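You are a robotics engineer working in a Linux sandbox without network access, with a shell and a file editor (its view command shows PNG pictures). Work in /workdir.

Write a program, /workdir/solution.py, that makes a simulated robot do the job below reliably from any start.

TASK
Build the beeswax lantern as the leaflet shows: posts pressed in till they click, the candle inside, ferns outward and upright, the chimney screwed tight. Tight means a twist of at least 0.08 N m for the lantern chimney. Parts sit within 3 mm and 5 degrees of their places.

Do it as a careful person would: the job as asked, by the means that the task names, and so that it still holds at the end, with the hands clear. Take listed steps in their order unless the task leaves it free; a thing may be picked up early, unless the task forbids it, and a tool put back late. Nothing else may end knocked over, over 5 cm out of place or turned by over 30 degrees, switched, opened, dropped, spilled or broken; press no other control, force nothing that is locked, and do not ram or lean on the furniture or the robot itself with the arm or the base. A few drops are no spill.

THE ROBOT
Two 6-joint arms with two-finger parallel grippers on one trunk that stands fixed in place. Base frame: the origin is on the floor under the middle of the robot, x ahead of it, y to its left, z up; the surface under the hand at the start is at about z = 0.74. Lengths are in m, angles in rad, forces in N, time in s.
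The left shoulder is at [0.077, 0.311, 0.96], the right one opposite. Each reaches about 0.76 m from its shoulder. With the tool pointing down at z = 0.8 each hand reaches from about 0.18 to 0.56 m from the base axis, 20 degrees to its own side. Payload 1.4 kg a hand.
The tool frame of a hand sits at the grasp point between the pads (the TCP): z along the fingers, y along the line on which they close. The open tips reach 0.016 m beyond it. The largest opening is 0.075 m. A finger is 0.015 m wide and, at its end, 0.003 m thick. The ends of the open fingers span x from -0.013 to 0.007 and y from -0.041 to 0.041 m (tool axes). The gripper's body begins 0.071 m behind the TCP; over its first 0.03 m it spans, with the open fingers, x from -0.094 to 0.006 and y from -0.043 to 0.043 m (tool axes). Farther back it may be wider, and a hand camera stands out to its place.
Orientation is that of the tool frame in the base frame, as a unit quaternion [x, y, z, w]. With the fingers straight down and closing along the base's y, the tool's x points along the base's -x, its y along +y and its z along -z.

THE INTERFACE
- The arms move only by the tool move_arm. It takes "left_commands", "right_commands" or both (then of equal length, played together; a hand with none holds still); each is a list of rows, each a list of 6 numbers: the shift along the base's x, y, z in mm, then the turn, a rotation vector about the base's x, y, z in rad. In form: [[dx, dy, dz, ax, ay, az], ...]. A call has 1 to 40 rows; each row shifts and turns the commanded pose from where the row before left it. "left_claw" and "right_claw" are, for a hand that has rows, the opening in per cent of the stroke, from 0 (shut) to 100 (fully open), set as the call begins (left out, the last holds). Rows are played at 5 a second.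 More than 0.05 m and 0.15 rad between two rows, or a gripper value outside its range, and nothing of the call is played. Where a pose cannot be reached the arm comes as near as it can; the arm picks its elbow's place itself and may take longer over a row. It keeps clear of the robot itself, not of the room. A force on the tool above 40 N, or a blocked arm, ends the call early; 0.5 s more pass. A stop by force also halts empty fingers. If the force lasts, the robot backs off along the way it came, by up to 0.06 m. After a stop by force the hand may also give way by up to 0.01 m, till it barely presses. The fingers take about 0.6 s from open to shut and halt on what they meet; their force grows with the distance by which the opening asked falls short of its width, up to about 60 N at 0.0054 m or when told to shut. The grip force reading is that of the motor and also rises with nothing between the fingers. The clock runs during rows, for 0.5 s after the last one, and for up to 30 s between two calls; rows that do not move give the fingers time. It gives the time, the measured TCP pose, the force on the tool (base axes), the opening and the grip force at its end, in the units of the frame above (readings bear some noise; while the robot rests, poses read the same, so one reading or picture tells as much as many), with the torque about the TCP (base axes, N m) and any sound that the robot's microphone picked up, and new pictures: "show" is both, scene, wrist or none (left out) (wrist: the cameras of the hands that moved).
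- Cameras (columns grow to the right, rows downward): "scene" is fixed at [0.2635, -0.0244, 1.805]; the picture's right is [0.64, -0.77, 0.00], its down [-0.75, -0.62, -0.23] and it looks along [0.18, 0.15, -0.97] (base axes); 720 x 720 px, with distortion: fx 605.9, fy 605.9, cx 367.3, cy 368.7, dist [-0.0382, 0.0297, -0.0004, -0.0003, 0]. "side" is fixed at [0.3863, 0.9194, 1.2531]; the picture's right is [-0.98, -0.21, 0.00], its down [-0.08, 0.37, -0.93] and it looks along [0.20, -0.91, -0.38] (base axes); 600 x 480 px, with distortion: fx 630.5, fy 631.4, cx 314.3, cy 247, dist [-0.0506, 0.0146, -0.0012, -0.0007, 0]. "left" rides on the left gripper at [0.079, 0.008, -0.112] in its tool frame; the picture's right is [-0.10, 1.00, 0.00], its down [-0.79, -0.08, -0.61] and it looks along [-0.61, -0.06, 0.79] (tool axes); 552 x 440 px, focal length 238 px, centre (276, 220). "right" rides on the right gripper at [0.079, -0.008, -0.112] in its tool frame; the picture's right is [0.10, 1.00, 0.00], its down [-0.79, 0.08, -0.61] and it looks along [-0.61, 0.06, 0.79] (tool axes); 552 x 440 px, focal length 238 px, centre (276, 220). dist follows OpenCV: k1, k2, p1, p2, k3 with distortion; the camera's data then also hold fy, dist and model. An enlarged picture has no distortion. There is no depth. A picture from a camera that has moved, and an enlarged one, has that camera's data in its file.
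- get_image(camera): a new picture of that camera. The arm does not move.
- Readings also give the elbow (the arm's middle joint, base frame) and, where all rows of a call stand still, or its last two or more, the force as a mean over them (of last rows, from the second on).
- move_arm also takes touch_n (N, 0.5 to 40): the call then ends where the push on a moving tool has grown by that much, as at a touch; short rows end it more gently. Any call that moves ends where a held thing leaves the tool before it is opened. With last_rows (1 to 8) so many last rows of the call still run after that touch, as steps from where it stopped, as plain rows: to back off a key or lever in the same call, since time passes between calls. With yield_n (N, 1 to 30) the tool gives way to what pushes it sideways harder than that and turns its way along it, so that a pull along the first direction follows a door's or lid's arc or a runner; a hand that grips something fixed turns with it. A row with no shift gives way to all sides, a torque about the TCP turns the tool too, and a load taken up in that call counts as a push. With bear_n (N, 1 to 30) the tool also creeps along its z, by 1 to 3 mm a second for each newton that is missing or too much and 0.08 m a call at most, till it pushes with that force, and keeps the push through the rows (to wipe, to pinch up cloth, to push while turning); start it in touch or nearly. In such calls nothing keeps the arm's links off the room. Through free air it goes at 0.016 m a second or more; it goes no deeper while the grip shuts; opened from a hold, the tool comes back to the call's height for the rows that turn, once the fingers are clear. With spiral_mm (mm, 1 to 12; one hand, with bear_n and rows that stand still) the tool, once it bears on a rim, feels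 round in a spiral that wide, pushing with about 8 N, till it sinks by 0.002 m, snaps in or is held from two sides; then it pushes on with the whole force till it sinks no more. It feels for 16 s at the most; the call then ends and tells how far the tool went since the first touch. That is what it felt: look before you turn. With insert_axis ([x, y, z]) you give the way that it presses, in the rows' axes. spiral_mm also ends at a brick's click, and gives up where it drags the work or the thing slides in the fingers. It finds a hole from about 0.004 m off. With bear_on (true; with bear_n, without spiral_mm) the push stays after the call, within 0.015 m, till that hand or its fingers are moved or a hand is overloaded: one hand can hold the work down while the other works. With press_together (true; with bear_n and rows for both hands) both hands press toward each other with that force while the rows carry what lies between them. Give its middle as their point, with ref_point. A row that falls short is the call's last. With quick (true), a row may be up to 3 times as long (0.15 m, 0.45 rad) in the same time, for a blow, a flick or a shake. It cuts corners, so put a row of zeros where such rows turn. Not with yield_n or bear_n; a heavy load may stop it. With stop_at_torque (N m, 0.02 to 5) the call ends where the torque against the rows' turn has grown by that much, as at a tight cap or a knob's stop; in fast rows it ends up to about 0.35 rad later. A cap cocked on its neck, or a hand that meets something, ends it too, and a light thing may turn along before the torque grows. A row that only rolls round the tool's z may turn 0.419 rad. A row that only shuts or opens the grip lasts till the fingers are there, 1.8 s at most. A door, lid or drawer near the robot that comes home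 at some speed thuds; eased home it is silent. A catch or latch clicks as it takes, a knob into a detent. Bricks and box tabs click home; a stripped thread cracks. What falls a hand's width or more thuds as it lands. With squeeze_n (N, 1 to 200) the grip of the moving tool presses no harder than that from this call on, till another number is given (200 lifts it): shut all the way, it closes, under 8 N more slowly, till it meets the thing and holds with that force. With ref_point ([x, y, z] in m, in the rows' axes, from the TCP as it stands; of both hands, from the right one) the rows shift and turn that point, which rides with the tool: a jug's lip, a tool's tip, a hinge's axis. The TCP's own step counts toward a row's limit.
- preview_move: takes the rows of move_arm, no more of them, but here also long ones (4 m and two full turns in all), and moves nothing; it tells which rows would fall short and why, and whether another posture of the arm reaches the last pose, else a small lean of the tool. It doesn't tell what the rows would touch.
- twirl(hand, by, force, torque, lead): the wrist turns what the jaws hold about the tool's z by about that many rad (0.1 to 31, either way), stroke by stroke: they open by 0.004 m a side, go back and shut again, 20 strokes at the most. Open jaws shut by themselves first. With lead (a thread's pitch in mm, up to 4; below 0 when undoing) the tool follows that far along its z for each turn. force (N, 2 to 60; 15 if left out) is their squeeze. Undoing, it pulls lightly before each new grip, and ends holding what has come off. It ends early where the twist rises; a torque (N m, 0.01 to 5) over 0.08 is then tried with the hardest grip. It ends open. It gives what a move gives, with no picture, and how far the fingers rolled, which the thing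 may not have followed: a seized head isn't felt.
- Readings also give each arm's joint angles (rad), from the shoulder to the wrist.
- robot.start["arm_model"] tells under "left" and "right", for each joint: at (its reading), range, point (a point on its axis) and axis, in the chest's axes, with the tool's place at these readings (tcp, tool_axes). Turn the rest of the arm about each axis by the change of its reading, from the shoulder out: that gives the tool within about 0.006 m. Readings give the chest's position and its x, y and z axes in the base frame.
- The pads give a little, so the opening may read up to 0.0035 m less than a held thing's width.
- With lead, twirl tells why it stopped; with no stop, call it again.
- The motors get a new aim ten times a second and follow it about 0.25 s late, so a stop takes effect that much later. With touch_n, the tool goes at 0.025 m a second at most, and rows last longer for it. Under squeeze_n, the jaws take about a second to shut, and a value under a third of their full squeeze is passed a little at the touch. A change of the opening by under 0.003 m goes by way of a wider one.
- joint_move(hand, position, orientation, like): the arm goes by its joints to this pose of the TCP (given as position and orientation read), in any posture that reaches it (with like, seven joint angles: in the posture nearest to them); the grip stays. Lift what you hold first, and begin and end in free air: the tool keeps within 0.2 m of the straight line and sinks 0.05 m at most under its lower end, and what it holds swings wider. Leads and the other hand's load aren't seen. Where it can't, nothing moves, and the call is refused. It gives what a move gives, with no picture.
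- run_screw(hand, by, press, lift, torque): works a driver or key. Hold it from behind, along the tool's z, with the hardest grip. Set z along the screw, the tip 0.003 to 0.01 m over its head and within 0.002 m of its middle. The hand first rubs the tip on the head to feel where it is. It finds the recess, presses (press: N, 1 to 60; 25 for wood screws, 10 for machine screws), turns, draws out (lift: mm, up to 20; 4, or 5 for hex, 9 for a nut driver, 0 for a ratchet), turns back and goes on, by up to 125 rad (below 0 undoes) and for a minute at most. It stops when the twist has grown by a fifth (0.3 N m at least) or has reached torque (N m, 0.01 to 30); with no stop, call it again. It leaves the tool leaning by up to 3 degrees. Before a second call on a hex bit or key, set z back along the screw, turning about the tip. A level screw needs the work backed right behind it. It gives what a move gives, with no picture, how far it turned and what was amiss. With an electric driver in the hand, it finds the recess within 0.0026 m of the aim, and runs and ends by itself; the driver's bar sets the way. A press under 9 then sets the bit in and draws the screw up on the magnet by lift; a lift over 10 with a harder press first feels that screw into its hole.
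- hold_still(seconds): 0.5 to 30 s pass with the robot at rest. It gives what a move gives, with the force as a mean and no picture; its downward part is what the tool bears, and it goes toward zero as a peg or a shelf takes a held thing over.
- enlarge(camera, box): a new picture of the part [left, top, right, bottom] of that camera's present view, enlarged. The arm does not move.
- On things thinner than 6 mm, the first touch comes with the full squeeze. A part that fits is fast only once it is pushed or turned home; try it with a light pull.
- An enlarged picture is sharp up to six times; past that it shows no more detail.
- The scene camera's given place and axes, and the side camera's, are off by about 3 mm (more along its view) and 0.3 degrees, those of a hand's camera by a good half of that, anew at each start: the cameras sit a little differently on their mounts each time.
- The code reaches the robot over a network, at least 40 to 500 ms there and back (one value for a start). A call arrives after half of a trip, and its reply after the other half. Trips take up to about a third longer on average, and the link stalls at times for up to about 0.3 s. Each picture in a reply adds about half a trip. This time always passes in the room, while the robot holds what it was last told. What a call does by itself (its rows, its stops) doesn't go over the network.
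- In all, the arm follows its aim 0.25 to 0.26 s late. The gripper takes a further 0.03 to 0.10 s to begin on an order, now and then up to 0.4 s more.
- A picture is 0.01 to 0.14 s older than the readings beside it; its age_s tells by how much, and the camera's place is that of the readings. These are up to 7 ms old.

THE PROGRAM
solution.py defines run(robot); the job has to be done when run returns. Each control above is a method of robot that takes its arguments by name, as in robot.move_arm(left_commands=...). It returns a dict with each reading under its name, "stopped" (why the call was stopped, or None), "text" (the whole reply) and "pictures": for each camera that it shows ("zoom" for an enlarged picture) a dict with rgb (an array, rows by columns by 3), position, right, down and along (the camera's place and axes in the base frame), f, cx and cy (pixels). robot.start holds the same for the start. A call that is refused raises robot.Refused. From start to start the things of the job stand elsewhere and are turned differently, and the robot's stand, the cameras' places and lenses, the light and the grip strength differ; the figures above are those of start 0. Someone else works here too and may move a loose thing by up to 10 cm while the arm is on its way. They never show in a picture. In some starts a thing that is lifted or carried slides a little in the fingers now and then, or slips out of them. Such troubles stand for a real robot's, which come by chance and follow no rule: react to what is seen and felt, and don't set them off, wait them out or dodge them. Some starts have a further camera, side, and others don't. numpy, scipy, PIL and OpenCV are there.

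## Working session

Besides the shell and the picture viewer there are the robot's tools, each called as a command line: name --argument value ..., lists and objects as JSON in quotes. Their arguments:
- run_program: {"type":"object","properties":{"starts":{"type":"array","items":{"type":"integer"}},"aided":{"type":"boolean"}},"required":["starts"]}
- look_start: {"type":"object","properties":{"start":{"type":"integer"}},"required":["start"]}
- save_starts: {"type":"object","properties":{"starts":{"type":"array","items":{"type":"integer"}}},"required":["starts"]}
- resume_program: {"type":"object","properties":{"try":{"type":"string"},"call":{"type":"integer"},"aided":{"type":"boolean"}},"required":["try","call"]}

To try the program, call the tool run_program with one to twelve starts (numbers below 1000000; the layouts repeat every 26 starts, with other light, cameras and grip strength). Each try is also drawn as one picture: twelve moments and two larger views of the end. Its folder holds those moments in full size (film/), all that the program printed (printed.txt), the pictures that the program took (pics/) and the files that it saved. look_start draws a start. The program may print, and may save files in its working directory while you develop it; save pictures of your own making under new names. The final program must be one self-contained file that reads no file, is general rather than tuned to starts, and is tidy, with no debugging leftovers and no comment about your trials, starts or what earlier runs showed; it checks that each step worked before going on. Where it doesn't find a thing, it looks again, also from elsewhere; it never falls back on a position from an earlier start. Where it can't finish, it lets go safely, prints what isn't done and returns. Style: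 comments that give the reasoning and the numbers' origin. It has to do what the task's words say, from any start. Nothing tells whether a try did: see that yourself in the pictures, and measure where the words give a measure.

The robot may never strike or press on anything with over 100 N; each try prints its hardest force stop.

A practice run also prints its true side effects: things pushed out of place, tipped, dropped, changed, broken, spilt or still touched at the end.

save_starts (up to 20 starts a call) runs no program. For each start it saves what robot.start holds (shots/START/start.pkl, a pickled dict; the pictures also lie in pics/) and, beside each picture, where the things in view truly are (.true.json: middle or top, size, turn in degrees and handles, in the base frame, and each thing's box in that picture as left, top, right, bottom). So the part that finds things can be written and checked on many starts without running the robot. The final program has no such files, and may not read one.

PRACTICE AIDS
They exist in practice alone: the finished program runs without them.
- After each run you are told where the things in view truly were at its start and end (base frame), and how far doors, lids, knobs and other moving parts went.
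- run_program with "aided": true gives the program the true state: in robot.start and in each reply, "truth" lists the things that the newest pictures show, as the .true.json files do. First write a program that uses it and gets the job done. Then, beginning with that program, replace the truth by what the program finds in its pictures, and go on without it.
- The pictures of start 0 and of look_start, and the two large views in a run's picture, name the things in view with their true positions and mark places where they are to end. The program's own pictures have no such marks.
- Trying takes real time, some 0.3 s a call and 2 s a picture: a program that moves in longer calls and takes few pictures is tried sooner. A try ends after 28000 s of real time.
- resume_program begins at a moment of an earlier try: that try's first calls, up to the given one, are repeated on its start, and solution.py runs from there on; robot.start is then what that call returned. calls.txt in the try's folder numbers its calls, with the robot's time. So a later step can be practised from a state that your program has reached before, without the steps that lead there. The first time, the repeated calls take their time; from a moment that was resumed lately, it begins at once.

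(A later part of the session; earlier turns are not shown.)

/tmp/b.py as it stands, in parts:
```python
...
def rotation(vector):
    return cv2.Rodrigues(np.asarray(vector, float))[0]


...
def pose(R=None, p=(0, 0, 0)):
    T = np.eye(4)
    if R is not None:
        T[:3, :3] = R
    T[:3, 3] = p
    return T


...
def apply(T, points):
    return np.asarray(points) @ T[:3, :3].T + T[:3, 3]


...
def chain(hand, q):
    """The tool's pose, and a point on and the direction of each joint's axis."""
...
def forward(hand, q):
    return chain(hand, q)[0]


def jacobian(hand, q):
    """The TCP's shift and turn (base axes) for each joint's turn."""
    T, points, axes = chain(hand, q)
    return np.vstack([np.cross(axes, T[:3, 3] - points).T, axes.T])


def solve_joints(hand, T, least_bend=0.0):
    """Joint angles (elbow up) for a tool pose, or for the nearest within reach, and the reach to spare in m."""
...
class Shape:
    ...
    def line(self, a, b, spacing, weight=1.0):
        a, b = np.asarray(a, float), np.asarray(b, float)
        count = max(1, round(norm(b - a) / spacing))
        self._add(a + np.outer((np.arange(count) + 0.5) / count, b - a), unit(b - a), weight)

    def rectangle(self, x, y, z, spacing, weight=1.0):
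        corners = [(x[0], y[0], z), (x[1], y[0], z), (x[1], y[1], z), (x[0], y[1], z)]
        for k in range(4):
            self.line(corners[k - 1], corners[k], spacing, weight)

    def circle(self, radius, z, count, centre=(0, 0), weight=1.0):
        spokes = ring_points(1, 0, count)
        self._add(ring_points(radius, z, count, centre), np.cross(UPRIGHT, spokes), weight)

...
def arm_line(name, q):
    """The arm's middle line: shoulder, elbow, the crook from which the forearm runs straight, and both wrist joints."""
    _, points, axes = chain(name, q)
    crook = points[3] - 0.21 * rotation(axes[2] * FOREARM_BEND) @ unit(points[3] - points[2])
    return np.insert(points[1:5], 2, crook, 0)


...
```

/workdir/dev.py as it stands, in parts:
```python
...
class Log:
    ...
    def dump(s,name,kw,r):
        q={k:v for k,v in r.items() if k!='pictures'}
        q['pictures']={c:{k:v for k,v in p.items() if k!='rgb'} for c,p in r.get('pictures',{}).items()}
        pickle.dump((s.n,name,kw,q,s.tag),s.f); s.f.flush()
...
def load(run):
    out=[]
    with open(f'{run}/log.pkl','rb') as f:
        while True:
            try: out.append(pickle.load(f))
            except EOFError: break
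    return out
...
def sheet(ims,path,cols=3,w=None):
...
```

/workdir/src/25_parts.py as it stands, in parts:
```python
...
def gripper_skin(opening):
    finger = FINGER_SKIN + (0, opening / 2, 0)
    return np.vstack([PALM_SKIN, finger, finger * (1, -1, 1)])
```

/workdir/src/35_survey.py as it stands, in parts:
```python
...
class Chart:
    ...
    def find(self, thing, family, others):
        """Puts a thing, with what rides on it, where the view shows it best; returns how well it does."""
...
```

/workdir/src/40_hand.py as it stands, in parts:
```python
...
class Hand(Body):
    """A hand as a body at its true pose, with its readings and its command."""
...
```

```bash
cd /workdir; grep -E "^ *#[0-9]+ l " runs/036_start242/out.txt | head -34 | sed 's/^ *//; s/  */ /g' | cut -c1-170; python3 - <<'EOF'
from dev import *
L=load('runs/036_start242')
for e in L[:5]:
    print(e[0],e[1],{k:(np.round(v,4).tolist() if not isinstance(v,str) else v) for k,v in e[2].items() if 'commands' not in k},e[3].get('left_position'),e[3].get('left_joint angles'),e[3].get('stopped'))
print([ (e[0],e[2]['hand']) for e in L if e[1]=='joint_move'])
EOF
```

```text
#5 l claw 0.075 [452.4 -32.3 879.4] lag [ 1 -18 22 -3 -5 -7] F [-2.6 2.2 -1.1] w 0.0749 0.0 
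#8 l [ 252.5 461.5 1020.7] lag [ 6 5 -3 -12 4 11] F [ 1.3 -0.2 0.1] w 0.0749 0.0 
#13 l [ 251.8 461.6 1020.7] lag [ 4 3 -1 -12 4 11] F [2.8 0.1 1.3] w 0.0749 0.1 
#21 l [ 251.1 461. 1020.2] lag [ 4 3 1 -10 4 11] F [0.4 0.2 0.5] w 0.0749 0.1 
#41 l [ 250.7 461.3 1020.6] lag [ 2 1 1 -10 2 9] F [-0.2 0.8 0.1] w 0.0749 0.0 
#43 l claw 0.032 [499.3 290.9 936.8] lag [ -2 -13 14 1 4 9] F [-0.7 0.5 0.8] w 0.0315 0.1 
#46 l [509.9 287.5 900.6] lag [ -5 -12 -5 8 3 4] F [-0.2 0.9 1.6] w 0.0315 0.1 
#49 l [510. 288.2 856.5] lag [ -3 -16 3 -1 -6 -6] F [-0.9 -0.4 1.2] w 0.0315 0.0 
#50 l claw 0.000 [509.7 287.8 855.2] lag [ -1 -12 1 1 -3 -3] F [-0.8 0.7 0.3] w 0.0173 49.7 
#51 l [507.8 288.5 879.7] lag [ 2 12 16 -8 -1 2] F [-1.1 -0.7 -0.9] w 0.0173 49.8 
#52 l [371. -96.7 897.6] lag [ -3 -17 17 -7 1 -1] F [-2.7 2.1 1.1] w 0.0173 49.3 
#59 l [373.4 -96.1 882.5] lag [ 2 -7 0 0 6 3] F [-2.8 1.7 -0.7] w 0.0173 49.6 
#114 l [374. -97.2 865.6] lag [ -5 -18 13 -7 -6 4] F [-1.4 1.4 0.6] w 0.0173 50.0 
#115 l [374.4 -96.5 861.5] lag [ -2 -21 -4 -18 -6 1] F [-1.2 2. 3.1] w 0.0173 49.4 ['heard: snap']
#116 l [374.7 -97.5 862.3] lag [ 0 -2 1 -4 -4 0] F [ 4.5 -3.1 2.3] w 0.0173 49.5 
#117 l claw 0.027 [374.4 -97.1 861.8] lag [-2 -2 3 -4 -4 0] F [ 1.4 -1.9 0.8] w 0.0262 0.0 
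#118 l [373.5 -96.1 898.8] lag [ 0 -3 35 -24 -4 -1] F [-1.2 0.1 -1.9] w 0.0262 0.0 
#123 l [373.7 -96.2 899.1] lag [ 0 -3 34 -24 -4 -1] F [ 0.1 -0.5 -2. ] w 0.0262 0.1 
#126 l claw 0.032 [481.3 250.9 937.8] lag [ 0 9 3 -2 -1 -1] F [ 3. -0.2 0.4] w 0.0322 0.1 
#129 l [484.7 247.6 899.4] lag [ -6 -15 4 -2 -6 -6] F [1.5 0.2 1.4] w 0.0322 0.0 
#133 l [485.9 247.1 856.1] lag [ -3 -10 -7 5 -4 0] F [-0.6 0.1 0.5] w 0.0322 0.0 
#134 l claw 0.000 [485.9 247.1 855.1] lag [ -5 -10 -3 0 -4 0] F [-0.3 0.1 0.8] w 0.0174 49.9 
#135 l [485.2 247.4 879. ] lag [ 3 24 0 2 -2 2] F [-0.2 0.5 -1.3] w 0.0173 49.8 
#136 l [484.3 247.3 883. ] lag [-1 21 4 1 -1 -2] F [ 0.2 0.2 -1.8] w 0.0173 49.6 
#137 l [265.9 -98.6 900.5] lag [ 2 -7 -8 7 1 -1] F [0. 0. 0.6] w 0.0173 50.2 
#143 l [269.7 -92.2 886. ] lag [ 3 19 -14 14 2 7] F [ 0.9 -2.9 -1. ] w 0.0173 50.2 
#156 l [270.1 -94.2 875.2] lag [ 0 0 0 0 -2 2] F [-1.1 -0.5 -0.1] w 0.0173 50.2 ['left hand out of reach, approached as far as the arm can: row 1 (row 1: the arm would me
#191 l [270.6 -96. 878.5] lag [ 0 -2 0 0 0 1] F [0.1 1.1 0.3] w 0.0173 50.0 ['left hand out of reach, approached as far as the arm can: row 1 (row 1: the arm would meet t
#196 l [269.6 -94.7 866.6] lag [ -3 -10 -2 1 -4 6] F [-0.5 0.2 0.4] w 0.0173 50.6 
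#197 l [269.6 -94.5 865.4] lag [ 0 -21 -7 -4 -2 0] F [-1.5 2.1 3. ] w 0.0173 49.8 
#199 l [269.6 -94.7 866.3] lag [-2 -2 0 0 -2 0] F [0.7 0.1 0.8] w 0.0173 50.1 ['left hand out of reach, approached as far as the arm can: row 1 (row 1: the arm would meet
#201 l [269.8 -95. 865.9] lag [0 0 0 0 0 0] F [-0.7 1.9 0.7] w 0.0173 50.5 ['left hand out of reach, approached as far as the arm can: row 1 (row 1: the arm would meet th
#203 l [269.9 -95. 865.9] lag [0 0 0 0 0 0] F [-0.2 0.5 0.5] w 0.0173 49.8 ['left hand out of reach, approached as far as the arm can: row 1 (row 1: the arm would meet th
#205 l [269.9 -95. 865.9] lag [-2 0 0 0 0 0] F [-1.3 0.4 0.9] w 0.0173 49.7 ['left hand out of reach, approached as far as the arm can: row 1 (row 1: the arm would meet t
0 start {} [0.2603, 0.4688, 1.015] [-0.6, 0.094, 0.0, 1.587, 1.452, 1.58, -0.597] None
1 joint_move {'hand': 'left', 'position': [0.2602, 0.4688, 1.0152], 'orientation': [-0.0015, 1.0, 0.0062, 0.001], 'like': [-0.6, 0.094, 0.0, 1.587, 1.452, 1.58, -0.597]} [0.2602, 0.4689, 1.015] [-0.6, 0.094, 0.0, 1.587, 1.452, 1.581, -0.597] None
2 joint_move {'hand': 'right', 'position': [0.3147, -0.1082, 0.9655], 'orientation': [-0.0015, 1.0, 0.0052, 0.0], 'like': [0.567, 0.314, 0.0, 1.518, 1.304, 1.562, 0.564]} [0.2602, 0.4689, 1.015] [-0.6, 0.094, 0.0, 1.587, 1.452, 1.581, -0.597] None
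3 move_arm {} [0.2603, 0.4688, 1.015] [-0.599, 0.094, 0.0, 1.587, 1.452, 1.58, -0.597] None
4 get_image {'camera': 'scene'} None None None
[(1, 'left'), (2, 'right'), (156, 'left'), (191, 'left'), (199, 'left'), (201, 'left'), (203, 'left'), (205, 'left'), (233, 'left'), (240, 'left'), (248, 'left'), (250, 'left'), (252, 'left'), (263, 'left'), (266, 'left'), (276, 'left'), (278, 'left'), (290, 'left'), (308, 'left'), (319, 'left')]
```

```bash
cd /workdir; python3 - <<'EOF'
from dev import *
import collections,re,glob
L=load('runs/036_start242')
for e in L:
    if e[0] in (155,190,198): print(e[0],e[2], [l for l in e[3]['text'].split('\n') if 'reach' in l], e[3]['left_joint angles'],e[3]['left_elbow'])
for run in sorted(glob.glob('runs/03[46]_*')):
    c=collections.Counter()
    for e in load(run):
        for l in e[3]['text'].split('\n'):
            if 'out of reach' in l: c[l[:5]+re.sub(r'[-\d.]+','#',l[l.find('('):])[:70]]+=1
    if c: print(run,dict(c))
EOF
sed -n 181,215p runs/036_start242/out.txt | sed 's/^ *//; s/  */ /g' | cut -c1-170
```

```text
155 {'left_commands': [[-0.4, -0.3, -13.4, 0.0158, 0.0131, 0.0032], [0.0, 0.0, -0.0, 0.0, -0.0, -0.0]]} ['left hand out of reach, approached as far as the arm can: row 1 (row 1: the arm would meet the other arm; short by 0.003 m and 0.0 rad)'] [1.059, 0.731, 0.0, 1.229, 1.08, 1.41, -0.555] [0.1581, 0.1304, 1.1572]
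190 {'left_commands': [[0.8, -1.6, -7.5, 0.0027, 0.0027, 0.002], [0.0, -0.0, 0.0, -0.0, 0.0, -0.0]]} ['left hand out of reach, approached as far as the arm can: row 1 (row 1: the arm would meet the other arm; short by 0.004 m and 0.0 rad)'] [1.058, 0.735, 0.0, 1.213, 1.089, 1.407, -0.546] [0.1569, 0.1301, 1.1578]
198 {'left_commands': [[-1.8, 4.1000000000000005, -9.799999999999999, 0.0229, 0.0101, -0.0005], [-0.0, -0.0, -0.0, 0.0, -0.0, 0.0], [-0.0, -0.0, -0.0, 0.0, -0.0, 0.0]]} ['left hand out of reach, approached as far as the arm can: row 1 (row 1: the arm would meet the other arm; short by 0.011 m and 0.017 rad)'] [1.065, 0.744, 0.0, 1.246, 1.054, 1.417, -0.543] [0.1555, 0.1264, 1.1531]
runs/034_start209 {"left (row #: the arm would meet the robot's body; short by # m and # rad)": 1}
runs/034_start212 {"left (row #: the arm would meet the robot's body; short by # m and # rad)": 1}
runs/034_start214 {"right(row #: the arm would meet the robot's body; short by # m and # rad)": 1}
runs/034_start218 {'right(row #: the arm would meet the other arm; short by # m and # rad)': 1, 'left (row #: the arm would meet the other arm; short by # m and # rad)': 1, "left (row #: the arm would meet the robot's body; short by # m and # rad)": 140}
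runs/034_start221 {'right(row #: the arm would meet the other arm; short by # m and # rad)': 1}
runs/034_start224 {"right(row #: the arm would meet the robot's body; short by # m and # rad)": 1}
runs/034_start227 {'right(row #: the arm would meet the other arm; short by # m and # rad)': 5}
runs/036_start242 {'left (row #: the arm would meet the other arm; short by # m and # rad)': 18}
runs/036_start249 {'right(row #: joint # at its end (# is at the shoulder); short by # m and # ': 1}
runs/036_start253 {'right(row #: joint # at its end (# is at the shoulder); short by # m and # ': 1}
CHECKPOINT 4 123 05:27:36
> attempt(.) #123
> mount_post() #123
> find_stray(post) #123
> mount(post,.,0.012,(0.0006,0.0006,0.0015,0.012,0.012,0.02),(4,7,10,14,18)) #123
> fetch(post,.,.,0.04) #123
> take(left,post,grip(tilt 13)) #123
> reach_for(left,post,grip(tilt 13)) #123
> travel(right,[ 252 -461 1020]) #123
#125 r [ 252.4 -461. 1020.5] lag [-1 -8 -9 5 -4 -5] F [0.6 0.1 0.8] w 0.0752 0.0 
> travel(left,[482 249 939]) #125
#126 l claw 0.032 [481.3 250.9 937.8] lag [ 0 9 3 -2 -1 -1] F [ 3. -0.2 0.4] w 0.0322 0.1 
> look(left,post) #126
fit 39 locate post holder 0.86/101 post 0.90/585 | hand [-0.8, 0.2, 0.4, 1.7, 0.1, 1.1] post holder [0.2, -1.3, 0.0, 0.3, 0.9, 19.4] post [-0.7, 0.3, 0.2, 2.3, 5.4, 6.3] 
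#129 l [484.7 247.6 899.4] lag [ -6 -15 4 -2 -6 -6] F [1.5 0.2 1.4] w 0.0322 0.0 
> look(left,post) #129
fit 40 locate post holder 0.90/107 post 0.91/595 | hand [0.1, -0.3, -0.4, 1.3, -0.1, -0.0] post holder [-0.4, 0.2, -0.1, 0.0, 0.9, 1.2] post [-0.3, 0.3, 0.1, -0.8, 1.8, 1
steer True 1 [-0. -0.3 0.7 2.4 -9.8 -0.3]
#133 l [485.9 247.1 856.1] lag [ -3 -10 -7 5 -4 0] F [-0.6 0.1 0.5] w 0.0322 0.0 
> pinch(left,post,grip(tilt 13)) #133
#134 l claw 0.000 [485.9 247.1 855.1] lag [ -5 -10 -3 0 -4 0] F [-0.3 0.1 0.8] w 0.0174 49.9 
#135 l [485.2 247.4 879. ] lag [ 3 24 0 2 -2 2] F [-0.2 0.5 -1.3] w 0.0173 49.8 
#136 l [484.3 247.3 883. ] lag [-1 21 4 1 -1 -2] F [ 0.2 0.2 -1.8] w 0.0173 49.6 
= (left,.)
> insert(left,.,0.012,(0.0006,0.0006,0.0015,0.012,0.012,0.02),0.028) #136
> travel(left,[269 -98 902]) #136
#137 l [265.9 -98.6 900.5] lag [ 2 -7 -8 7 1 -1] F [0. 0. 0.6] w 0.0173 50.2 
> vantage(right,[268 -98 767],.,.,.,0.75) #137
> travel(right,[ 422 -159 931]) #137
#138 r claw 0.075 [ 423.5 -160. 929.5] lag [-5 -6 4 3 10 3] F [-2.3 -0.2 -1.2] w 0.0752 0.1 
= True
> sight(left,.,0.012) #138
fit 41 locate base 0.83/318 post 0.82/133 | hand [3.6, -2.1, -1.2, -4.7, 0.7, 3.8] base [-0.6, -0.7, 0.0, 1.8, -0.3, -0.1]
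fit 42 locate base 0.88/112 post 0.85/122 | hand [-2.0, -1.1, -1.1, -1.1, -1.9, 1.4] base [-0.8, 0.8, -0.0, -0.6, -0.3, 5.7]
fit 43 locate post 0.91/178 | post [1.1, -1.2, -1.7, -0.3, -10.5, 1.1]
```

```bash
cd /workdir; cat > t39.py <<'EOF'
from aid import *
import sys
def segs(name,q):
    T,p,a=chain(name,q); l=arm_line(name,q)
    return {'up':np.linspace(l[0],l[1],12),'f1':np.linspace(l[1],l[2],5),'f2':np.linspace(l[2],l[3],12),'wr':np.linspace(l[3],l[4],4),'hand':apply(T,gripper_skin(0.03)[::3])}
def calls(run,hand):
    cmd=None
    for n,name,kw,r,tag in load('runs/'+run):
        if hand+'_joint angles' not in r: continue
        if name=='joint_move' and kw['hand']==hand: cmd=pose(Rotation.from_quat(kw['orientation']).as_matrix(),kw['position'])
        if name=='move_arm' and hand+'_commands' in kw and cmd is not None:
            for row in kw[hand+'_commands']: cmd=pose(rotation(row[3:])@cmd[:3,:3],cmd[:3,3]+np.array(row[:3])/1000)
            yield n,cmd,r,kw
if __name__=='__main__':
  run,hand,a,b=sys.argv[1],sys.argv[2],int(sys.argv[3]),int(sys.argv[4])
  for n,cmd,r,kw in calls(run,hand):
    if a<=n<=b:
        q={h:np.delete(r[h+'_joint angles'],2) for h in SIDE}; A,B=segs(hand,q[hand]),segs(OTHER[hand],q[OTHER[hand]])
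        d=sorted((norm(A[i][:,None]-B[j],axis=2).min(),i,j) for i in A for j in B)
        print(n,len(kw[hand+'_commands']),(forward(hand,q[hand])[:3,3]*1000).round().astype(int),'dev',((forward(hand,q[hand])[:3,3]-cmd[:3,3])*1000).round().astype(int),'lag',((q[hand]-solve_joints(hand,cmd)[0])*1000).round().astype(int),'q',q[hand].round(2),' '.join('%s-%s %.0f'%(i,j,x*1000) for x,i,j in d[:2]),'REACH'*('reach' in r['text']))
EOF
python3 t39.py 036_start242 left 50 157 | awk 'NR<6 || NR>45' | sed 's/  */ /g; s/\[ /[/g' | cut -c1-150
```

```text
50 6 [497 281 848] dev [1 0 5] lag [-1 -12 1 1 -3 -3] q [0.01 0.65 1.48 0.78 1.36 -0.48] up-up 610 up-f1 619 
51 9 [496 284 873] dev [-4 -1 -9] lag [2 12 16 -8 -1 2] q [0. 0.62 1.42 0.87 1.36 -0.48] up-up 610 up-f1 619 
52 35 [365 -86 895] dev [1 2 3] lag [-3 -17 17 -7 1 -1] q [0.86 0.91 0.84 1.21 1.29 -0.7 ] hand-hand 300 hand-up 304 
59 3 [369 -85 880] dev [0 0 3] lag [2 -7 0 0 6 3] q [0.85 0.91 0.89 1.15 1.27 -0.72] hand-hand 104 f2-hand 128 
60 2 [369 -87 878] dev [1 -1 4] lag [1 -5 -6 3 3 2] q [0.85 0.91 0.91 1.13 1.26 -0.72] hand-hand 104 f2-hand 126 
117 3 [368 -87 860] dev [1 0 0] lag [-2 -2 3 -4 -4 0] q [0.86 0.92 0.96 1.08 1.27 -0.72] hand-hand 105 f2-hand 118 
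118 11 [369 -85 897] dev [-1 0 -7] lag [0 -3 35 -24 -4 -1] q [0.85 0.94 0.77 1.26 1.27 -0.73] hand-hand 100 f1-hand 122 
123 1 [369 -85 897] dev [-1 0 -7] lag [0 -3 34 -24 -4 -1] q [0.85 0.94 0.77 1.26 1.27 -0.73] hand-hand 100 f1-hand 122 
126 17 [470 248 934] dev [0 0 -4] lag [0 9 3 -2 -1 -1] q [0.12 0.63 1.16 1.25 1.44 -0.42] up-up 601 f1-up 605 
129 8 [472 244 896] dev [1 2 5] lag [-6 -15 4 -2 -6 -6] q [0.13 0.65 1.27 1.11 1.45 -0.39] up-up 600 f1-up 603 
132 2 [474 243 895] dev [-1 1 2] lag [-3 -8 4 2 -2 -2] q [0.13 0.65 1.28 1.1 1.45 -0.37] up-up 600 f1-up 603 
133 12 [473 243 852] dev [2 0 6] lag [-3 -10 -7 5 -4 0] q [0.13 0.7 1.38 0.96 1.46 -0.37] up-up 600 f1-up 605 
134 6 [473 244 851] dev [2 1 5] lag [-5 -10 -3 0 -4 0] q [0.13 0.7 1.39 0.96 1.46 -0.37] up-up 600 f1-up 605 
135 9 [473 245 876] dev [-3 -1 -9] lag [3 24 0 2 -2 2] q [0.13 0.68 1.31 1.06 1.46 -0.37] up-up 600 f1-up 605 
136 4 [472 245 880] dev [-3 1 -9] lag [-1 21 4 1 -1 -2] q [0.13 0.68 1.3 1.07 1.46 -0.37] up-up 600 f1-up 605 
137 37 [263 -85 901] dev [0 -1 5] lag [2 -7 -8 7 1 -1] q [1.08 0.74 1.1 1.2 1.42 -0.53] hand-up 213 hand-hand 245 
143 4 [269 -77 886] dev [-1 0 -4] lag [3 19 -14 14 2 7] q [1.05 0.73 1.18 1.14 1.41 -0.54] hand-hand 50 wr-hand 89 
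144 2 [270 -77 879] dev [-1 1 -2] lag [1 10 -7 9 1 8] q [1.05 0.73 1.21 1.11 1.41 -0.54] hand-hand 48 wr-hand 88 
149 2 [269 -79 877] dev [0 3 -3] lag [-3 3 6 1 1 7] q [1.06 0.73 1.22 1.09 1.41 -0.55] hand-hand 50 wr-hand 89 
150 2 [269 -79 878] dev [2 3 -6] lag [-7 12 3 1 1 2] q [1.06 0.73 1.22 1.09 1.41 -0.55] hand-hand 51 wr-hand 89 
151 2 [267 -79 877] dev [0 3 -4] lag [-1 6 6 -1 7 4] q [1.06 0.73 1.22 1.09 1.41 -0.56] hand-hand 51 wr-hand 90 
152 2 [268 -79 877] dev [0 3 -4] lag [-3 3 12 -5 1 -5] q [1.06 0.73 1.22 1.09 1.4 -0.55] hand-hand 50 wr-hand 89 
153 2 [268 -79 878] dev [-1 2 -6] lag [-2 12 5 0 -6 -5] q [1.06 0.73 1.22 1.09 1.41 -0.54] hand-hand 50 wr-hand 89 
154 2 [269 -79 877] dev [-1 0 -4] lag [-1 8 2 -2 -7 6] q [1.06 0.73 1.22 1.09 1.41 -0.55] hand-hand 50 wr-hand 89 
155 2 [269 -79 875] dev [-1 1 7] lag [0 -22 8 2 -1 0] q [1.06 0.73 1.23 1.08 1.41 -0.56] hand-hand 50 wr-hand 88 REACH
157 2 [268 -79 876] dev [0 1 -7] lag [0 14 3 -6 1 -6] q [1.06 0.73 1.23 1.08 1.41 -0.55] hand-hand 50 wr-hand 89 
```

```bash
cd /workdir; cat > t40.py <<'EOF'
from t39 import *
import glob
rows=[];near=[]
for run in sorted(glob.glob('runs/03[46]_*')):
    run=run[5:]
    for hand in SIDE:
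        bad=False; q0=None
        for n,cmd,r,kw in calls(run,hand):
            q={h:np.delete(r[h+'_joint angles'],2) for h in SIDE}
            Ts={h:forward(h,q[h]) for h in SIDE}
            if norm(Ts['left'][:3,3]-Ts['right'][:3,3])<0.45:
                A,B=segs(hand,q[hand]),segs(OTHER[hand],q[OTHER[hand]])
                d=min((norm(A[i][:,None]-B[j],axis=2).min()-0.04*(i!='hand')-0.04*(j!='hand'),i,j) for i in A for j in B)
                near.append((d[0],'other arm' in r['text'],run,n,d[1],d[2]))
            if 'reach' in r['text'] or r['stopped']: bad=True
            if not bad and q0 is not None and abs(np.array(r[hand+'_wrist_force'])).max()<6: rows.append(np.r_[q[hand],q[hand]-q0,q[hand]-solve_joints(hand,cmd)[0],len(kw[hand+'_commands']),int(run[-3:]),n])
            q0=q[hand]
pickle.dump((rows,near),open('v/t40.pkl','wb'))
R=np.array(rows)
for lo,hi in zip([0.3,0.5,0.6,0.7,0.8,0.9,1.0,1.2,1.4,1.6],[0.5,0.6,0.7,0.8,0.9,1.0,1.2,1.4,1.6,3]):
    out=''
    for sg in (1,-1):
        m=(R[:,2]>lo)&(R[:,2]<=hi)&(R[:,8]*sg>0.03)
        if m.sum(): out+=' | n %4d j3 %s j4 %s'%(m.sum(),(np.percentile(R[m,14],(5,50,95))*1000).round(),(np.percentile(R[m,15],(5,50,95))*1000).round())
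    print(lo,out)
print([(round(x[0]*1000),x[2][-3:],x[4],x[5]) for x in near if x[1]])
ok=sorted({(round(x[0]*200)*5,x[2][-3:],x[4],x[5]) for x in near if not x[1] and x[0]<0.06}); print(ok)
EOF
python3 t40.py
```

```text
0.3  | n   11 j3 [-56.  29.  93.] j4 [-146.  -12.   47.]
0.5  | n    4 j3 [-5.  3. 12.] j4 [-2.  2.  7.] | n   14 j3 [-30.  -6.  87.] j4 [-106.    9.   23.]
0.6  | n    7 j3 [-24.   8.  28.] j4 [-224.  -10.   20.] | n   34 j3 [-32.   1.  26.] j4 [-16.   2.  26.]
0.7  | n   13 j3 [-30.   5.  33.] j4 [-96.  -7.  22.] | n   51 j3 [-19.   2.  31.] j4 [-24.   2.  17.]
0.8  | n   32 j3 [-11.   3.  23.] j4 [-16.   2.  11.] | n   60 j3 [-26.   3.  26.] j4 [-17.   3.  23.]
0.9  | n   37 j3 [-26.  -0.  11.] j4 [-47.   1.  15.] | n   65 j3 [-16.   7.  24.] j4 [-15.  -2.  14.]
1.0  | n  106 j3 [-20.  -6.  10.] j4 [-8.  6. 15.] | n  156 j3 [-12.   7.  22.] j4 [-15.  -2.  14.]
1.2  | n  214 j3 [-17.  -6.   7.] j4 [-5.  5. 14.] | n  152 j3 [-14.   7.  18.] j4 [-10.  -2.  12.]
1.4  | n  373 j3 [-19.  -6.   4.] j4 [-7.  5. 16.] | n  258 j3 [-10.   4.  17.] j4 [-11.  -0.  12.]
1.6  | n 1017 j3 [-16.  -6.   3.] j4 [-7.  5. 17.] | n  433 j3 [-7.  8. 16.] j4 [-12.  -4.  10.]
[(69, '218', 'hand', 'hand'), (69, '218', 'hand', 'hand'), (28, '221', 'hand', 'hand'), (34, '227', 'hand', 'f2'), (31, '227', 'hand', 'f2'), (32, '227', 'hand', 'f2'), (31, '227', 'hand', 'f2'), (31, '227', 'hand', 'f2'), (48, '242', 'wr', 'hand'), (47, '242', 'wr', 'hand'), (48, '242', 'wr', 'hand'), (48, '242', 'wr', 'hand'), (47, '242', 'wr', 'hand'), (48, '242', 'wr', 'hand'), (43, '242', 'wr', 'hand'), (44, '242', 'wr', 'hand'), (44, '242', 'wr', 'hand'), (44, '242', 'wr', 'hand'), (44, '242', 'wr', 'hand'), (43, '242', 'wr', 'hand'), (43, '242', 'wr', 'hand'), (45, '242', 'wr', 'hand'), (44, '242',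 'wr', 'hand'), (44, '242', 'wr', 'hand'), (44, '242', 'wr', 'hand'), (44, '242', 'wr', 'hand')]
[(20, '221', 'hand', 'hand'), (30, '214', 'hand', 'hand'), (30, '218', 'hand', 'hand'), (30, '221', 'hand', 'hand'), (30, '227', 'f2', 'hand'), (30, '227', 'hand', 'f2'), (30, '230', 'hand', 'hand'), (35, '209', 'hand', 'hand'), (35, '214', 'hand', 'hand'), (35, '218', 'hand', 'hand'), (35, '218', 'hand', 'wr'), (35, '221', 'hand', 'hand'), (35, '227', 'f2', 'hand'), (35, '239', 'hand', 'hand'), (35, '243', 'hand', 'hand'), (40, '208', 'hand', 'hand'), (40, '208', 'wr', 'hand'), (40, '209', 'hand', 'hand'), (40, '214', 'hand', 'hand'), (40, '218', 'hand', 'hand'), (40, '219', 'hand', 'hand'), (40, '221', 'hand', 'hand'), (40, '236', 'hand', 'hand'), (40, '239', 'hand', 'hand'), (40, '242', 'wr', 'hand'), (40, '243', 'hand', 'hand'), (40, '244', 'hand', 'hand'), (45, '208', 'hand', 'hand'), (45, '208', 'hand', 'wr'), (45, '208', 'wr', 'hand'), (45, '209', 'hand', 'hand'), (45, '212', 'hand', 'hand'), (45, '214', 'hand', 'hand'), (45, '218', 'hand', 'f2'), (45, '218', 'hand', 'hand'), (45, '219', 'hand', 'hand'), (45, '221', 'hand', 'hand'), (45, '224', 'hand', 'hand'), (45, '228', 'hand', 'hand'), (45, '230', 'hand', 'hand'), (45, '233', 'hand', 'hand'), (45, '236', 'hand', 'hand'), (45, '237', 'hand', 'hand'), (45, '242', 'hand', 'hand'), (45, '242', 'wr', 'hand'), (45, '243', 'hand', 'hand'), (45, '244', 'hand', 'hand'), (45, '248', 'hand', 'hand'), (45, '251', 'hand', 'hand'), (50, '208', 'hand', 'hand'), (50, '208', 'wr', 'hand'), (50, '209', 'hand', 'hand'), (50, '212', 'f2', 'hand'), (50, '212', 'hand', 'hand'), (50, '212', 'wr', 'hand'), (50, '214', 'hand', 'hand'), (50, '218', 'hand', 'hand'), (50, '219', 'hand', 'hand'), (50, '221', 'hand', 'f2'), (50, '221', 'hand',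 'hand'), (50, '224', 'f2', 'hand'), (50, '224', 'hand', 'hand'), (50, '224', 'wr', 'hand'), (50, '228', 'hand', 'hand'), (50, '230', 'hand', 'hand'), (50, '233', 'hand', 'hand'), (50, '233', 'wr', 'hand'), (50, '236', 'f2', 'hand'), (50, '236', 'hand', 'hand'), (50, '237', 'hand', 'hand'), (50, '239', 'f2', 'hand'), (50, '239', 'hand', 'hand'), (50, '242', 'hand', 'hand'), (50, '242', 'wr', 'hand'), (50, '243', 'hand', 'hand'), (50, '244', 'f2', 'hand'), (50, '244', 'hand', 'hand'), (50, '248', 'hand', 'hand'), (50, '249', 'hand', 'hand'), (50, '251', 'hand', 'hand'), (50, '253', 'hand', 'hand'), (50, '254', 'hand', 'hand'), (55, '208', 'hand', 'hand'), (55, '208', 'wr', 'hand'), (55, '209', 'hand', 'hand'), (55, '212', 'f2', 'hand'), (55, '212', 'hand', 'hand'), (55, '212', 'wr', 'hand'), (55, '214', 'hand', 'hand'), (55, '218', 'f2', 'hand'), (55, '218', 'hand', 'hand'), (55, '219', 'hand', 'hand'), (55, '221', 'hand', 'hand'), (55, '224', 'hand', 'hand'), (55, '224', 'hand', 'wr'), (55, '224', 'wr', 'hand'), (55, '228', 'hand', 'hand'), (55, '228', 'hand', 'wr'), (55, '230', 'f2', 'hand'), (55, '230', 'hand', 'hand'), (55, '230', 'wr', 'hand'), (55, '233', 'hand', 'hand'), (55, '233', 'hand', 'wr'), (55, '233', 'wr', 'hand'), (55, '236', 'hand', 'hand'), (55, '237', 'hand', 'hand'), (55, '239', 'hand', 'hand'), (55, '242', 'hand', 'hand'), (55, '243', 'hand', 'hand'), (55, '244', 'hand', 'hand'), (55, '246', 'hand', 'hand'), (55, '246', 'wr', 'hand'), (55, '248', 'hand', 'hand'), (55, '249', 'hand', 'hand'), (55, '249', 'wr', 'hand'), (55, '251', 'f2', 'hand'), (55, '251', 'hand', 'hand'), (55, '253', 'hand', 'hand'), (55, '254', 'f2', 'hand'), (55, '254', 'hand', 'hand'), (60, '208', 'hand', 'hand'), (60, '209', 'hand', 'hand'), (60, '212', 'hand', 'hand'), (60, '212',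 'wr', 'hand'), (60, '214', 'hand', 'hand'), (60, '214', 'wr', 'hand'), (60, '218', 'f2', 'hand'), (60, '218', 'hand', 'hand'), (60, '218', 'wr', 'hand'), (60, '219', 'hand', 'hand'), (60, '221', 'hand', 'hand'), (60, '224', 'hand', 'hand'), (60, '224', 'hand', 'wr'), (60, '224', 'wr', 'hand'), (60, '228', 'hand', 'hand'), (60, '230', 'hand', 'hand'), (60, '230', 'wr', 'hand'), (60, '233', 'hand', 'hand'), (60, '233', 'wr', 'hand'), (60, '236', 'hand', 'hand'), (60, '237', 'f2', 'hand'), (60, '237', 'hand', 'hand'), (60, '239', 'f2', 'hand'), (60, '239', 'hand', 'hand'), (60, '243', 'f2', 'hand'), (60, '243', 'hand', 'hand'), (60, '244', 'hand', 'hand'), (60, '246', 'f2', 'hand'), (60, '246', 'hand', 'hand'), (60, '246', 'wr', 'hand'), (60, '248', 'f2', 'hand'), (60, '248', 'hand', 'hand'), (60, '249', 'hand', 'hand'), (60, '249', 'wr', 'hand'), (60, '253', 'hand', 'hand'), (60, '254', 'f2', 'hand'), (60, '254', 'hand', 'hand')]
```

```bash
cd /workdir; cat > t41.py <<'EOF'
from t39 import *
import matplotlib; matplotlib.use('Agg'); import matplotlib.pyplot as plt
fig,ax=plt.subplots(4,3,figsize=(15,11))
for k,(run,hand) in enumerate((('036_start236','left'),('036_start236','right'),('036_start251','right'),('036_start242','left'))):
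    q0=None; X=[]
    for n,cmd,r,kw in calls(run,hand):
        q=np.delete(r[hand+'_joint angles'],2)
        if q0 is not None and abs(np.array(r[hand+'_wrist_force'])).max()<5 and len(kw[hand+'_commands'])>=8:
            d=q-q0; lag=q-solve_joints(hand,cmd)[0]+Hand.LAG*np.sign(d)
            X.append(np.r_[n,jacobian(hand,q)@lag*1000,lag*1000])
        q0=q
    X=np.array(X)
    ax[k,0].plot(X[:,0],X[:,1:4],'.-'); ax[k,0].set_ylim(-12,12); ax[k,1].plot(X[:,0],X[:,4:7],'.-'); ax[k,1].set_ylim(-30,30); ax[k,2].plot(X[:,0],X[:,8:11],'.-'); ax[k,2].set_ylim(-40,40); ax[k,0].set_title(run+hand)
    for a in ax[k]: a.grid()
plt.tight_layout(); plt.savefig('v/p.png',dpi=80)
EOF
python3 t41.py
```

```text
Traceback (most recent call last):
  File "/workdir/t41.py", line 2, in <module>
    import matplotlib; matplotlib.use('Agg'); import matplotlib.pyplot as plt
    ^^^^^^^^^^^^^^^^^
ModuleNotFoundError: No module named 'matplotlib'
```

View /workdir/v/p.png

```text
The path /workdir/v/p.png does not exist. Please provide a valid path.
```

```bash
cd /workdir; cat > t41.py <<'EOF'
from t39 import *
def plot(x,Y,lim,title):
    im=np.full((250,480,3),255,np.uint8)
    for v in (-0.5,0,0.5): cv2.line(im,(0,int(125-v*125)),(480,int(125-v*125)),(200,200,200),1)
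    for y,c in zip(Y.T,((0,0,255),(0,160,0),(255,0,0))):
        for a,b in zip(x,y): cv2.circle(im,(int(a/x.max()*470)+5,int(125-b/lim*125)),2,c,-1)
    cv2.putText(im,title+' +-%g n=%d'%(lim,x.max()),(4,14),0,0.45,(0,0,0)); cv2.rectangle(im,(0,0),(479,249),(0,0,0)); return im
ims=[]
for k,(run,hand) in enumerate((('036_start236','left'),('036_start236','right'),('036_start251','right'),('036_start242','left'))):
    q0=None; X=[]
    for n,cmd,r,kw in calls(run,hand):
        q=np.delete(r[hand+'_joint angles'],2)
        if q0 is not None and abs(np.array(r[hand+'_wrist_force'])).max()<5 and len(kw[hand+'_commands'])>=4:
            d=q-q0; lag=q-solve_joints(hand,cmd)[0]+Hand.LAG*np.clip(d*100,-1,1)
            X.append(np.r_[n,jacobian(hand,q)@lag*1000,lag*1000])
        q0=q
    X=np.array(X)
    ims+=[plot(X[:,0],X[:,1:4],12,run+hand+' xyz'),plot(X[:,0],X[:,4:7],30,'rot'),plot(X[:,0],X[:,8:11],40,'j2 j3 j4')]
sheet(ims,'v/p.png',3)
EOF
python3 t41.py
```

```text
(no output)
```

View /workdir/v/p.png

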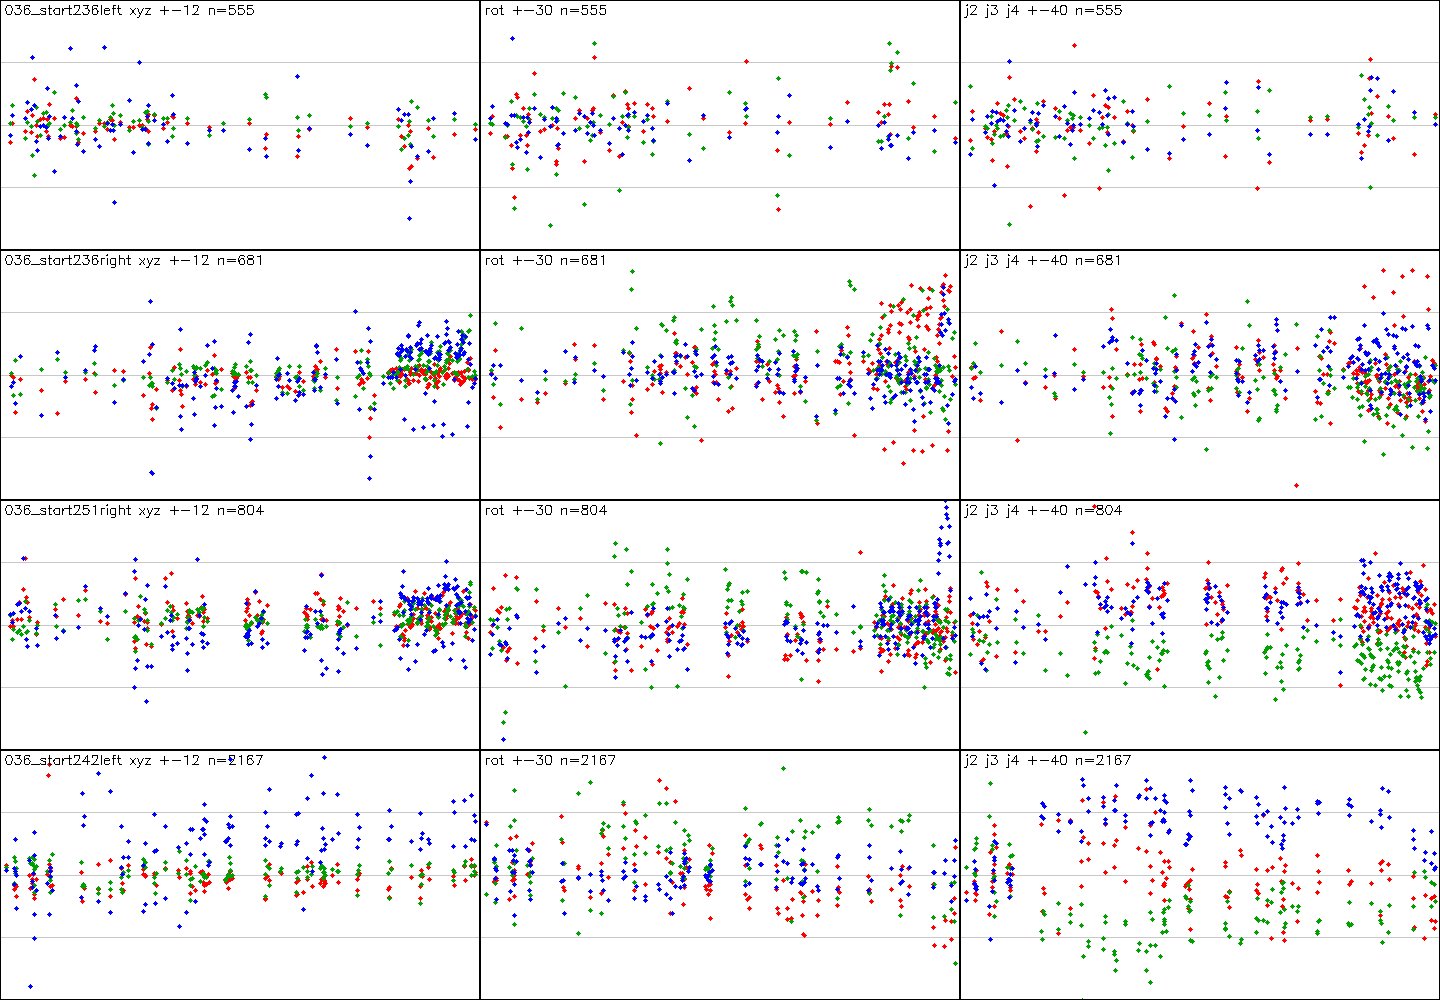

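```bash
cd /workdir; cat > t42.py <<'EOF'
from t39 import *
import glob
def data(run,hand):
    q0=None; X=[]; seg=0; a0=None
    for n,cmd,r,kw in calls(run,hand):
        q=np.delete(r[hand+'_joint angles'],2); a=solve_joints(hand,cmd)[0]; rows=np.array(kw[hand+'_commands'])
        if 'reach' in r['text'] or r['stopped']: seg+=1; q0=None; continue
        if q0 is not None:
            d=q-q0
            short=abs(rows[:,:3]).sum(0).max()<70
            X.append((n,seg,q,d,q-a,short,len(rows),r[hand+'_gripper_width'],r[hand+'_grip_force']))
        q0=q
    return X
def fit(X,hand):
    A=[];b=[];js=[]
    for n,seg,q,d,lag,short,nr,w,gf in X:
        if not short or (gf>5 and w>0.03): continue
        Ji=np.linalg.inv(jacobian(hand,q))
        for j in range(6):
            if abs(d[j])>0.003: A.append(Ji[j]); b.append(lag[j]+Hand.LAG[j]*np.sign(d[j])); js.append(j)
    if len(b)<40: return None
    A,b,js=np.array(A),np.array(b),np.array(js); w=np.ones(len(b))
    for _ in range(10):
        c=np.linalg.solve(A.T@(A*w[:,None])+np.eye(6)*0.1,A.T@(b*w)); e=b-A@c; w=1/(1+(e/0.004)**2)
    mad=lambda v:[round(np.median(abs(v[js==j]))*1480,1) if (js==j).any() else 0 for j in range(1,4)]
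    return c,mad(b),mad(e),len(b)
if __name__=='__main__':
  for run in sorted(glob.glob('runs/036_*')):
    run=run[5:]
    for hand in SIDE:
        X=data(run,hand)
        for seg in sorted({x[1] for x in X}):
            Y=[x for x in X if x[1]==seg]
            for part in (Y[:len(Y)//2],Y[len(Y)//2:]):
                f=fit(part,hand)
                if f: print(run[-3:],hand[0],seg,part[0][0],(f[0]*1000).round(1),*map(lambda v:list(map(float,v)),f[1:3]),f[3])
EOF
python3 t42.py | sed 's/  */ /g; s/\[ /[/g'
```

```text
236 l 0 6 [-0.5 0.4 -0.7 1.1 1.3 -0.4] [2.9, 7.9, 6.9] [3.2, 6.3, 6.9] 179
236 l 0 149 [-0.7 -1. -0.6 1. -0.1 -3. ] [7.1, 8.8, 7.5] [5.8, 6.9, 7.5] 97
236 r 0 10 [-0.8 -0.1 -0.8 -2.4 4.2 3.2] [5.2, 6.7, 8.0] [4.6, 5.9, 6.1] 347
236 r 0 444 [-0.1 -0.1 0.8 -2. 2.9 -1.6] [9.0, 9.2, 10.9] [5.5, 8.4, 8.2] 158
237 l 0 6 [-0.8 0.3 -0.7 -0.2 2. 2.1] [3.5, 8.3, 6.4] [3.6, 6.0, 6.4] 228
237 l 0 192 [-1.2 0.6 -0.6 0.8 2.8 -1.3] [6.3, 9.7, 5.0] [5.4, 7.8, 4.6] 120
237 r 0 10 [-0.8 -0. -0.8 -1. 2.7 1.9] [4.0, 6.6, 5.4] [4.2, 7.2, 5.1] 312
237 r 0 474 [-0.4 -0.7 -1.2 -1.8 3. 3.9] [4.4, 10.5, 7.9] [4.6, 7.9, 7.3] 144
239 l 0 6 [-0.1 0.8 -0.6 1.7 2.3 1. ] [3.8, 7.5, 8.6] [4.2, 6.4, 8.1] 210
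239 l 0 180 [-0.3 -0.6 0.4 -1.1 0.9 -4.7] [5.5, 7.4, 8.5] [4.6, 6.2, 8.7] 113
239 r 0 10 [-0.1 0.1 -0.6 0.7 0.4 -2.5] [4.8, 9.1, 6.6] [4.8, 7.6, 6.5] 355
239 r 0 467 [-1.1 0.1 -1. -2.1 -0.3 -0.1] [3.7, 10.7, 8.7] [3.7, 7.2, 7.1] 176
242 l 0 8 [-1.6 -0.3 -2.2 3.1 4.1 -2.3] [7.8, 10.9, 6.5] [4.3, 8.8, 6.2] 86
242 l 0 96 [-0.3 1.4 -0.4 0.1 2.2 2.7] [10.4, 13.0, 7.7] [9.3, 8.0, 6.7] 95
242 l 18 321 [-0.4 -0.5 4.3 0.9 2.5 -1.9] [4.4, 24.5, 29.1] [4.1, 4.7, 4.9] 1715
242 l 18 1265 [-2.4 -1.9 4.2 -3.2 9.5 -6.7] [4.1, 21.6, 29.6] [3.6, 3.6, 5.6] 1822
243 l 0 6 [0. 0.5 -0.5 2. 2.4 -0.2] [5.8, 8.0, 5.8] [4.3, 7.5, 6.2] 179
243 l 0 195 [0.2 0.4 0. -2.1 1. 2.1] [4.3, 9.2, 7.9] [3.1, 8.0, 6.4] 68
243 r 0 10 [0. -0.7 -0.7 -0.5 2.2 -2.5] [5.6, 7.3, 6.1] [4.9, 6.2, 5.6] 154
243 r 0 334 [-0.4 0.5 -0.7 -1.4 1.3 -1.4] [5.4, 6.1, 4.3] [4.4, 5.3, 4.5] 198
244 l 0 6 [-0.3 0.4 -1.1 1.6 2.5 0.7] [5.1, 8.8, 6.6] [4.8, 8.1, 7.1] 230
244 l 0 191 [-0.2 -0. -0.7 -1. 0.4 0.4] [5.4, 6.5, 6.4] [5.1, 7.9, 6.1] 168
244 r 0 10 [-0.6 0.3 -0.6 -2.1 2.8 2.7] [6.7, 7.7, 7.1] [5.8, 8.8, 5.7] 407
244 r 0 545 [-0.5 -0.4 -0.6 -3.4 3.3 -5.4] [5.5, 6.4, 6.6] [3.7, 4.5, 4.6] 154
246 l 0 6 [0. 0.3 0.2 0.5 -0.1 0.9] [6.2, 10.3, 6.4] [6.2, 9.8, 6.8] 234
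246 l 0 209 [0.3 -0.5 0. 0.4 -0.7 2.8] [6.5, 9.2, 6.4] [5.8, 7.5, 6.0] 171
246 r 0 10 [0.1 -0.3 -0.6 -0.2 1.8 2.8] [5.0, 7.9, 6.7] [4.2, 7.9, 6.2] 337
246 r 0 522 [-0.6 0.5 -0.4 3.6 1.3 -0.4] [6.0, 10.4, 8.8] [5.8, 6.6, 9.4] 135
248 l 0 6 [-0.7 0.5 -1.2 0.9 1.9 -0.6] [4.4, 9.4, 5.7] [4.4, 5.7, 4.7] 232
248 l 0 228 [-1. -0.1 -0.8 2.7 3.6 -4. ] [6.6, 9.0, 7.4] [4.8, 9.3, 5.0] 117
248 r 0 10 [-0.3 -0.2 -0.6 -1.9 1.9 -0.6] [4.2, 5.5, 5.1] [3.6, 5.7, 4.8] 319
248 r 0 509 [-0.7 -0.1 -1. 1.8 6.3 -2.8] [4.8, 8.0, 6.3] [4.1, 9.1, 5.7] 173
249 l 0 6 [-0.2 -0.4 0.1 1.2 0.2 -3.7] [4.5, 6.4, 6.4] [5.2, 5.1, 4.3] 207
249 l 0 180 [0.4 0.4 -0.4 1.3 1.2 -0.6] [4.5, 7.6, 6.1] [3.5, 5.5, 4.6] 142
249 r 1 80 [-0.2 0. -0.9 -1.9 3. 0.7] [6.8, 6.8, 5.7] [5.1, 6.0, 5.7] 339
249 r 1 488 [0.5 0.4 0.4 -0.4 1.4 -2.8] [5.1, 8.2, 8.6] [2.7, 10.3, 5.2] 113
251 l 0 8 [-0.4 -0.1 -0.7 0.1 1.4 -3.2] [4.6, 6.0, 6.7] [3.6, 5.6, 6.3] 182
251 l 0 180 [-0.9 -0.4 0.1 -0.9 0.4 -4.6] [8.0, 6.7, 5.3] [5.8, 3.9, 4.4] 87
251 r 0 9 [1.3 1.1 -0. -1.1 0.2 1. ] [13.9, 17.6, 7.6] [5.6, 6.8, 6.2] 381
251 r 0 480 [1.9 0.6 -0.5 -1.5 0.7 -3.7] [12.5, 15.8, 5.7] [4.2, 4.4, 5.8] 280
253 l 0 6 [-1. 1.2 -1.2 3.6 2.8 1.9] [2.8, 12.6, 5.4] [3.3, 7.2, 5.3] 144
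253 l 0 145 [-0.7 0.3 -0.8 1.4 3.2 1.4] [3.7, 6.3, 7.5] [3.6, 5.7, 7.2] 131
253 r 0 10 [-0.4 0.2 -0.8 1.1 1.8 3.8] [6.9, 7.0, 5.7] [6.9, 5.9, 5.5] 146
253 r 0 330 [0.2 -1.1 -1.5 -6.6 2.5 -0.2] [9.9, 8.2, 5.3] [6.8, 7.3, 5.8] 232
253 r 1 474 [0.9 -0.3 -0.9 -2.7 1. -2.1] [6.4, 7.4, 5.2] [1.3, 5.8, 6.0] 44
254 l 0 7 [-0.4 0.1 0.1 0.4 1.7 -2. ] [6.4, 8.5, 7.3] [6.7, 8.5, 7.6] 302
254 l 0 253 [-0. 0.1 -1.1 2.4 5. -1.5] [9.1, 13.7, 10.5] [6.5, 9.3, 7.1] 238
254 r 0 8 [-0.2 0.3 -0.9 1.3 1.8 -1.6] [5.3, 6.5, 6.0] [5.6, 6.8, 4.8] 163
254 r 0 455 [-0.4 -0.1 -0.9 -1.6 4.9 -1.3] [6.9, 6.2, 8.6] [3.3, 5.1, 6.1] 241
```

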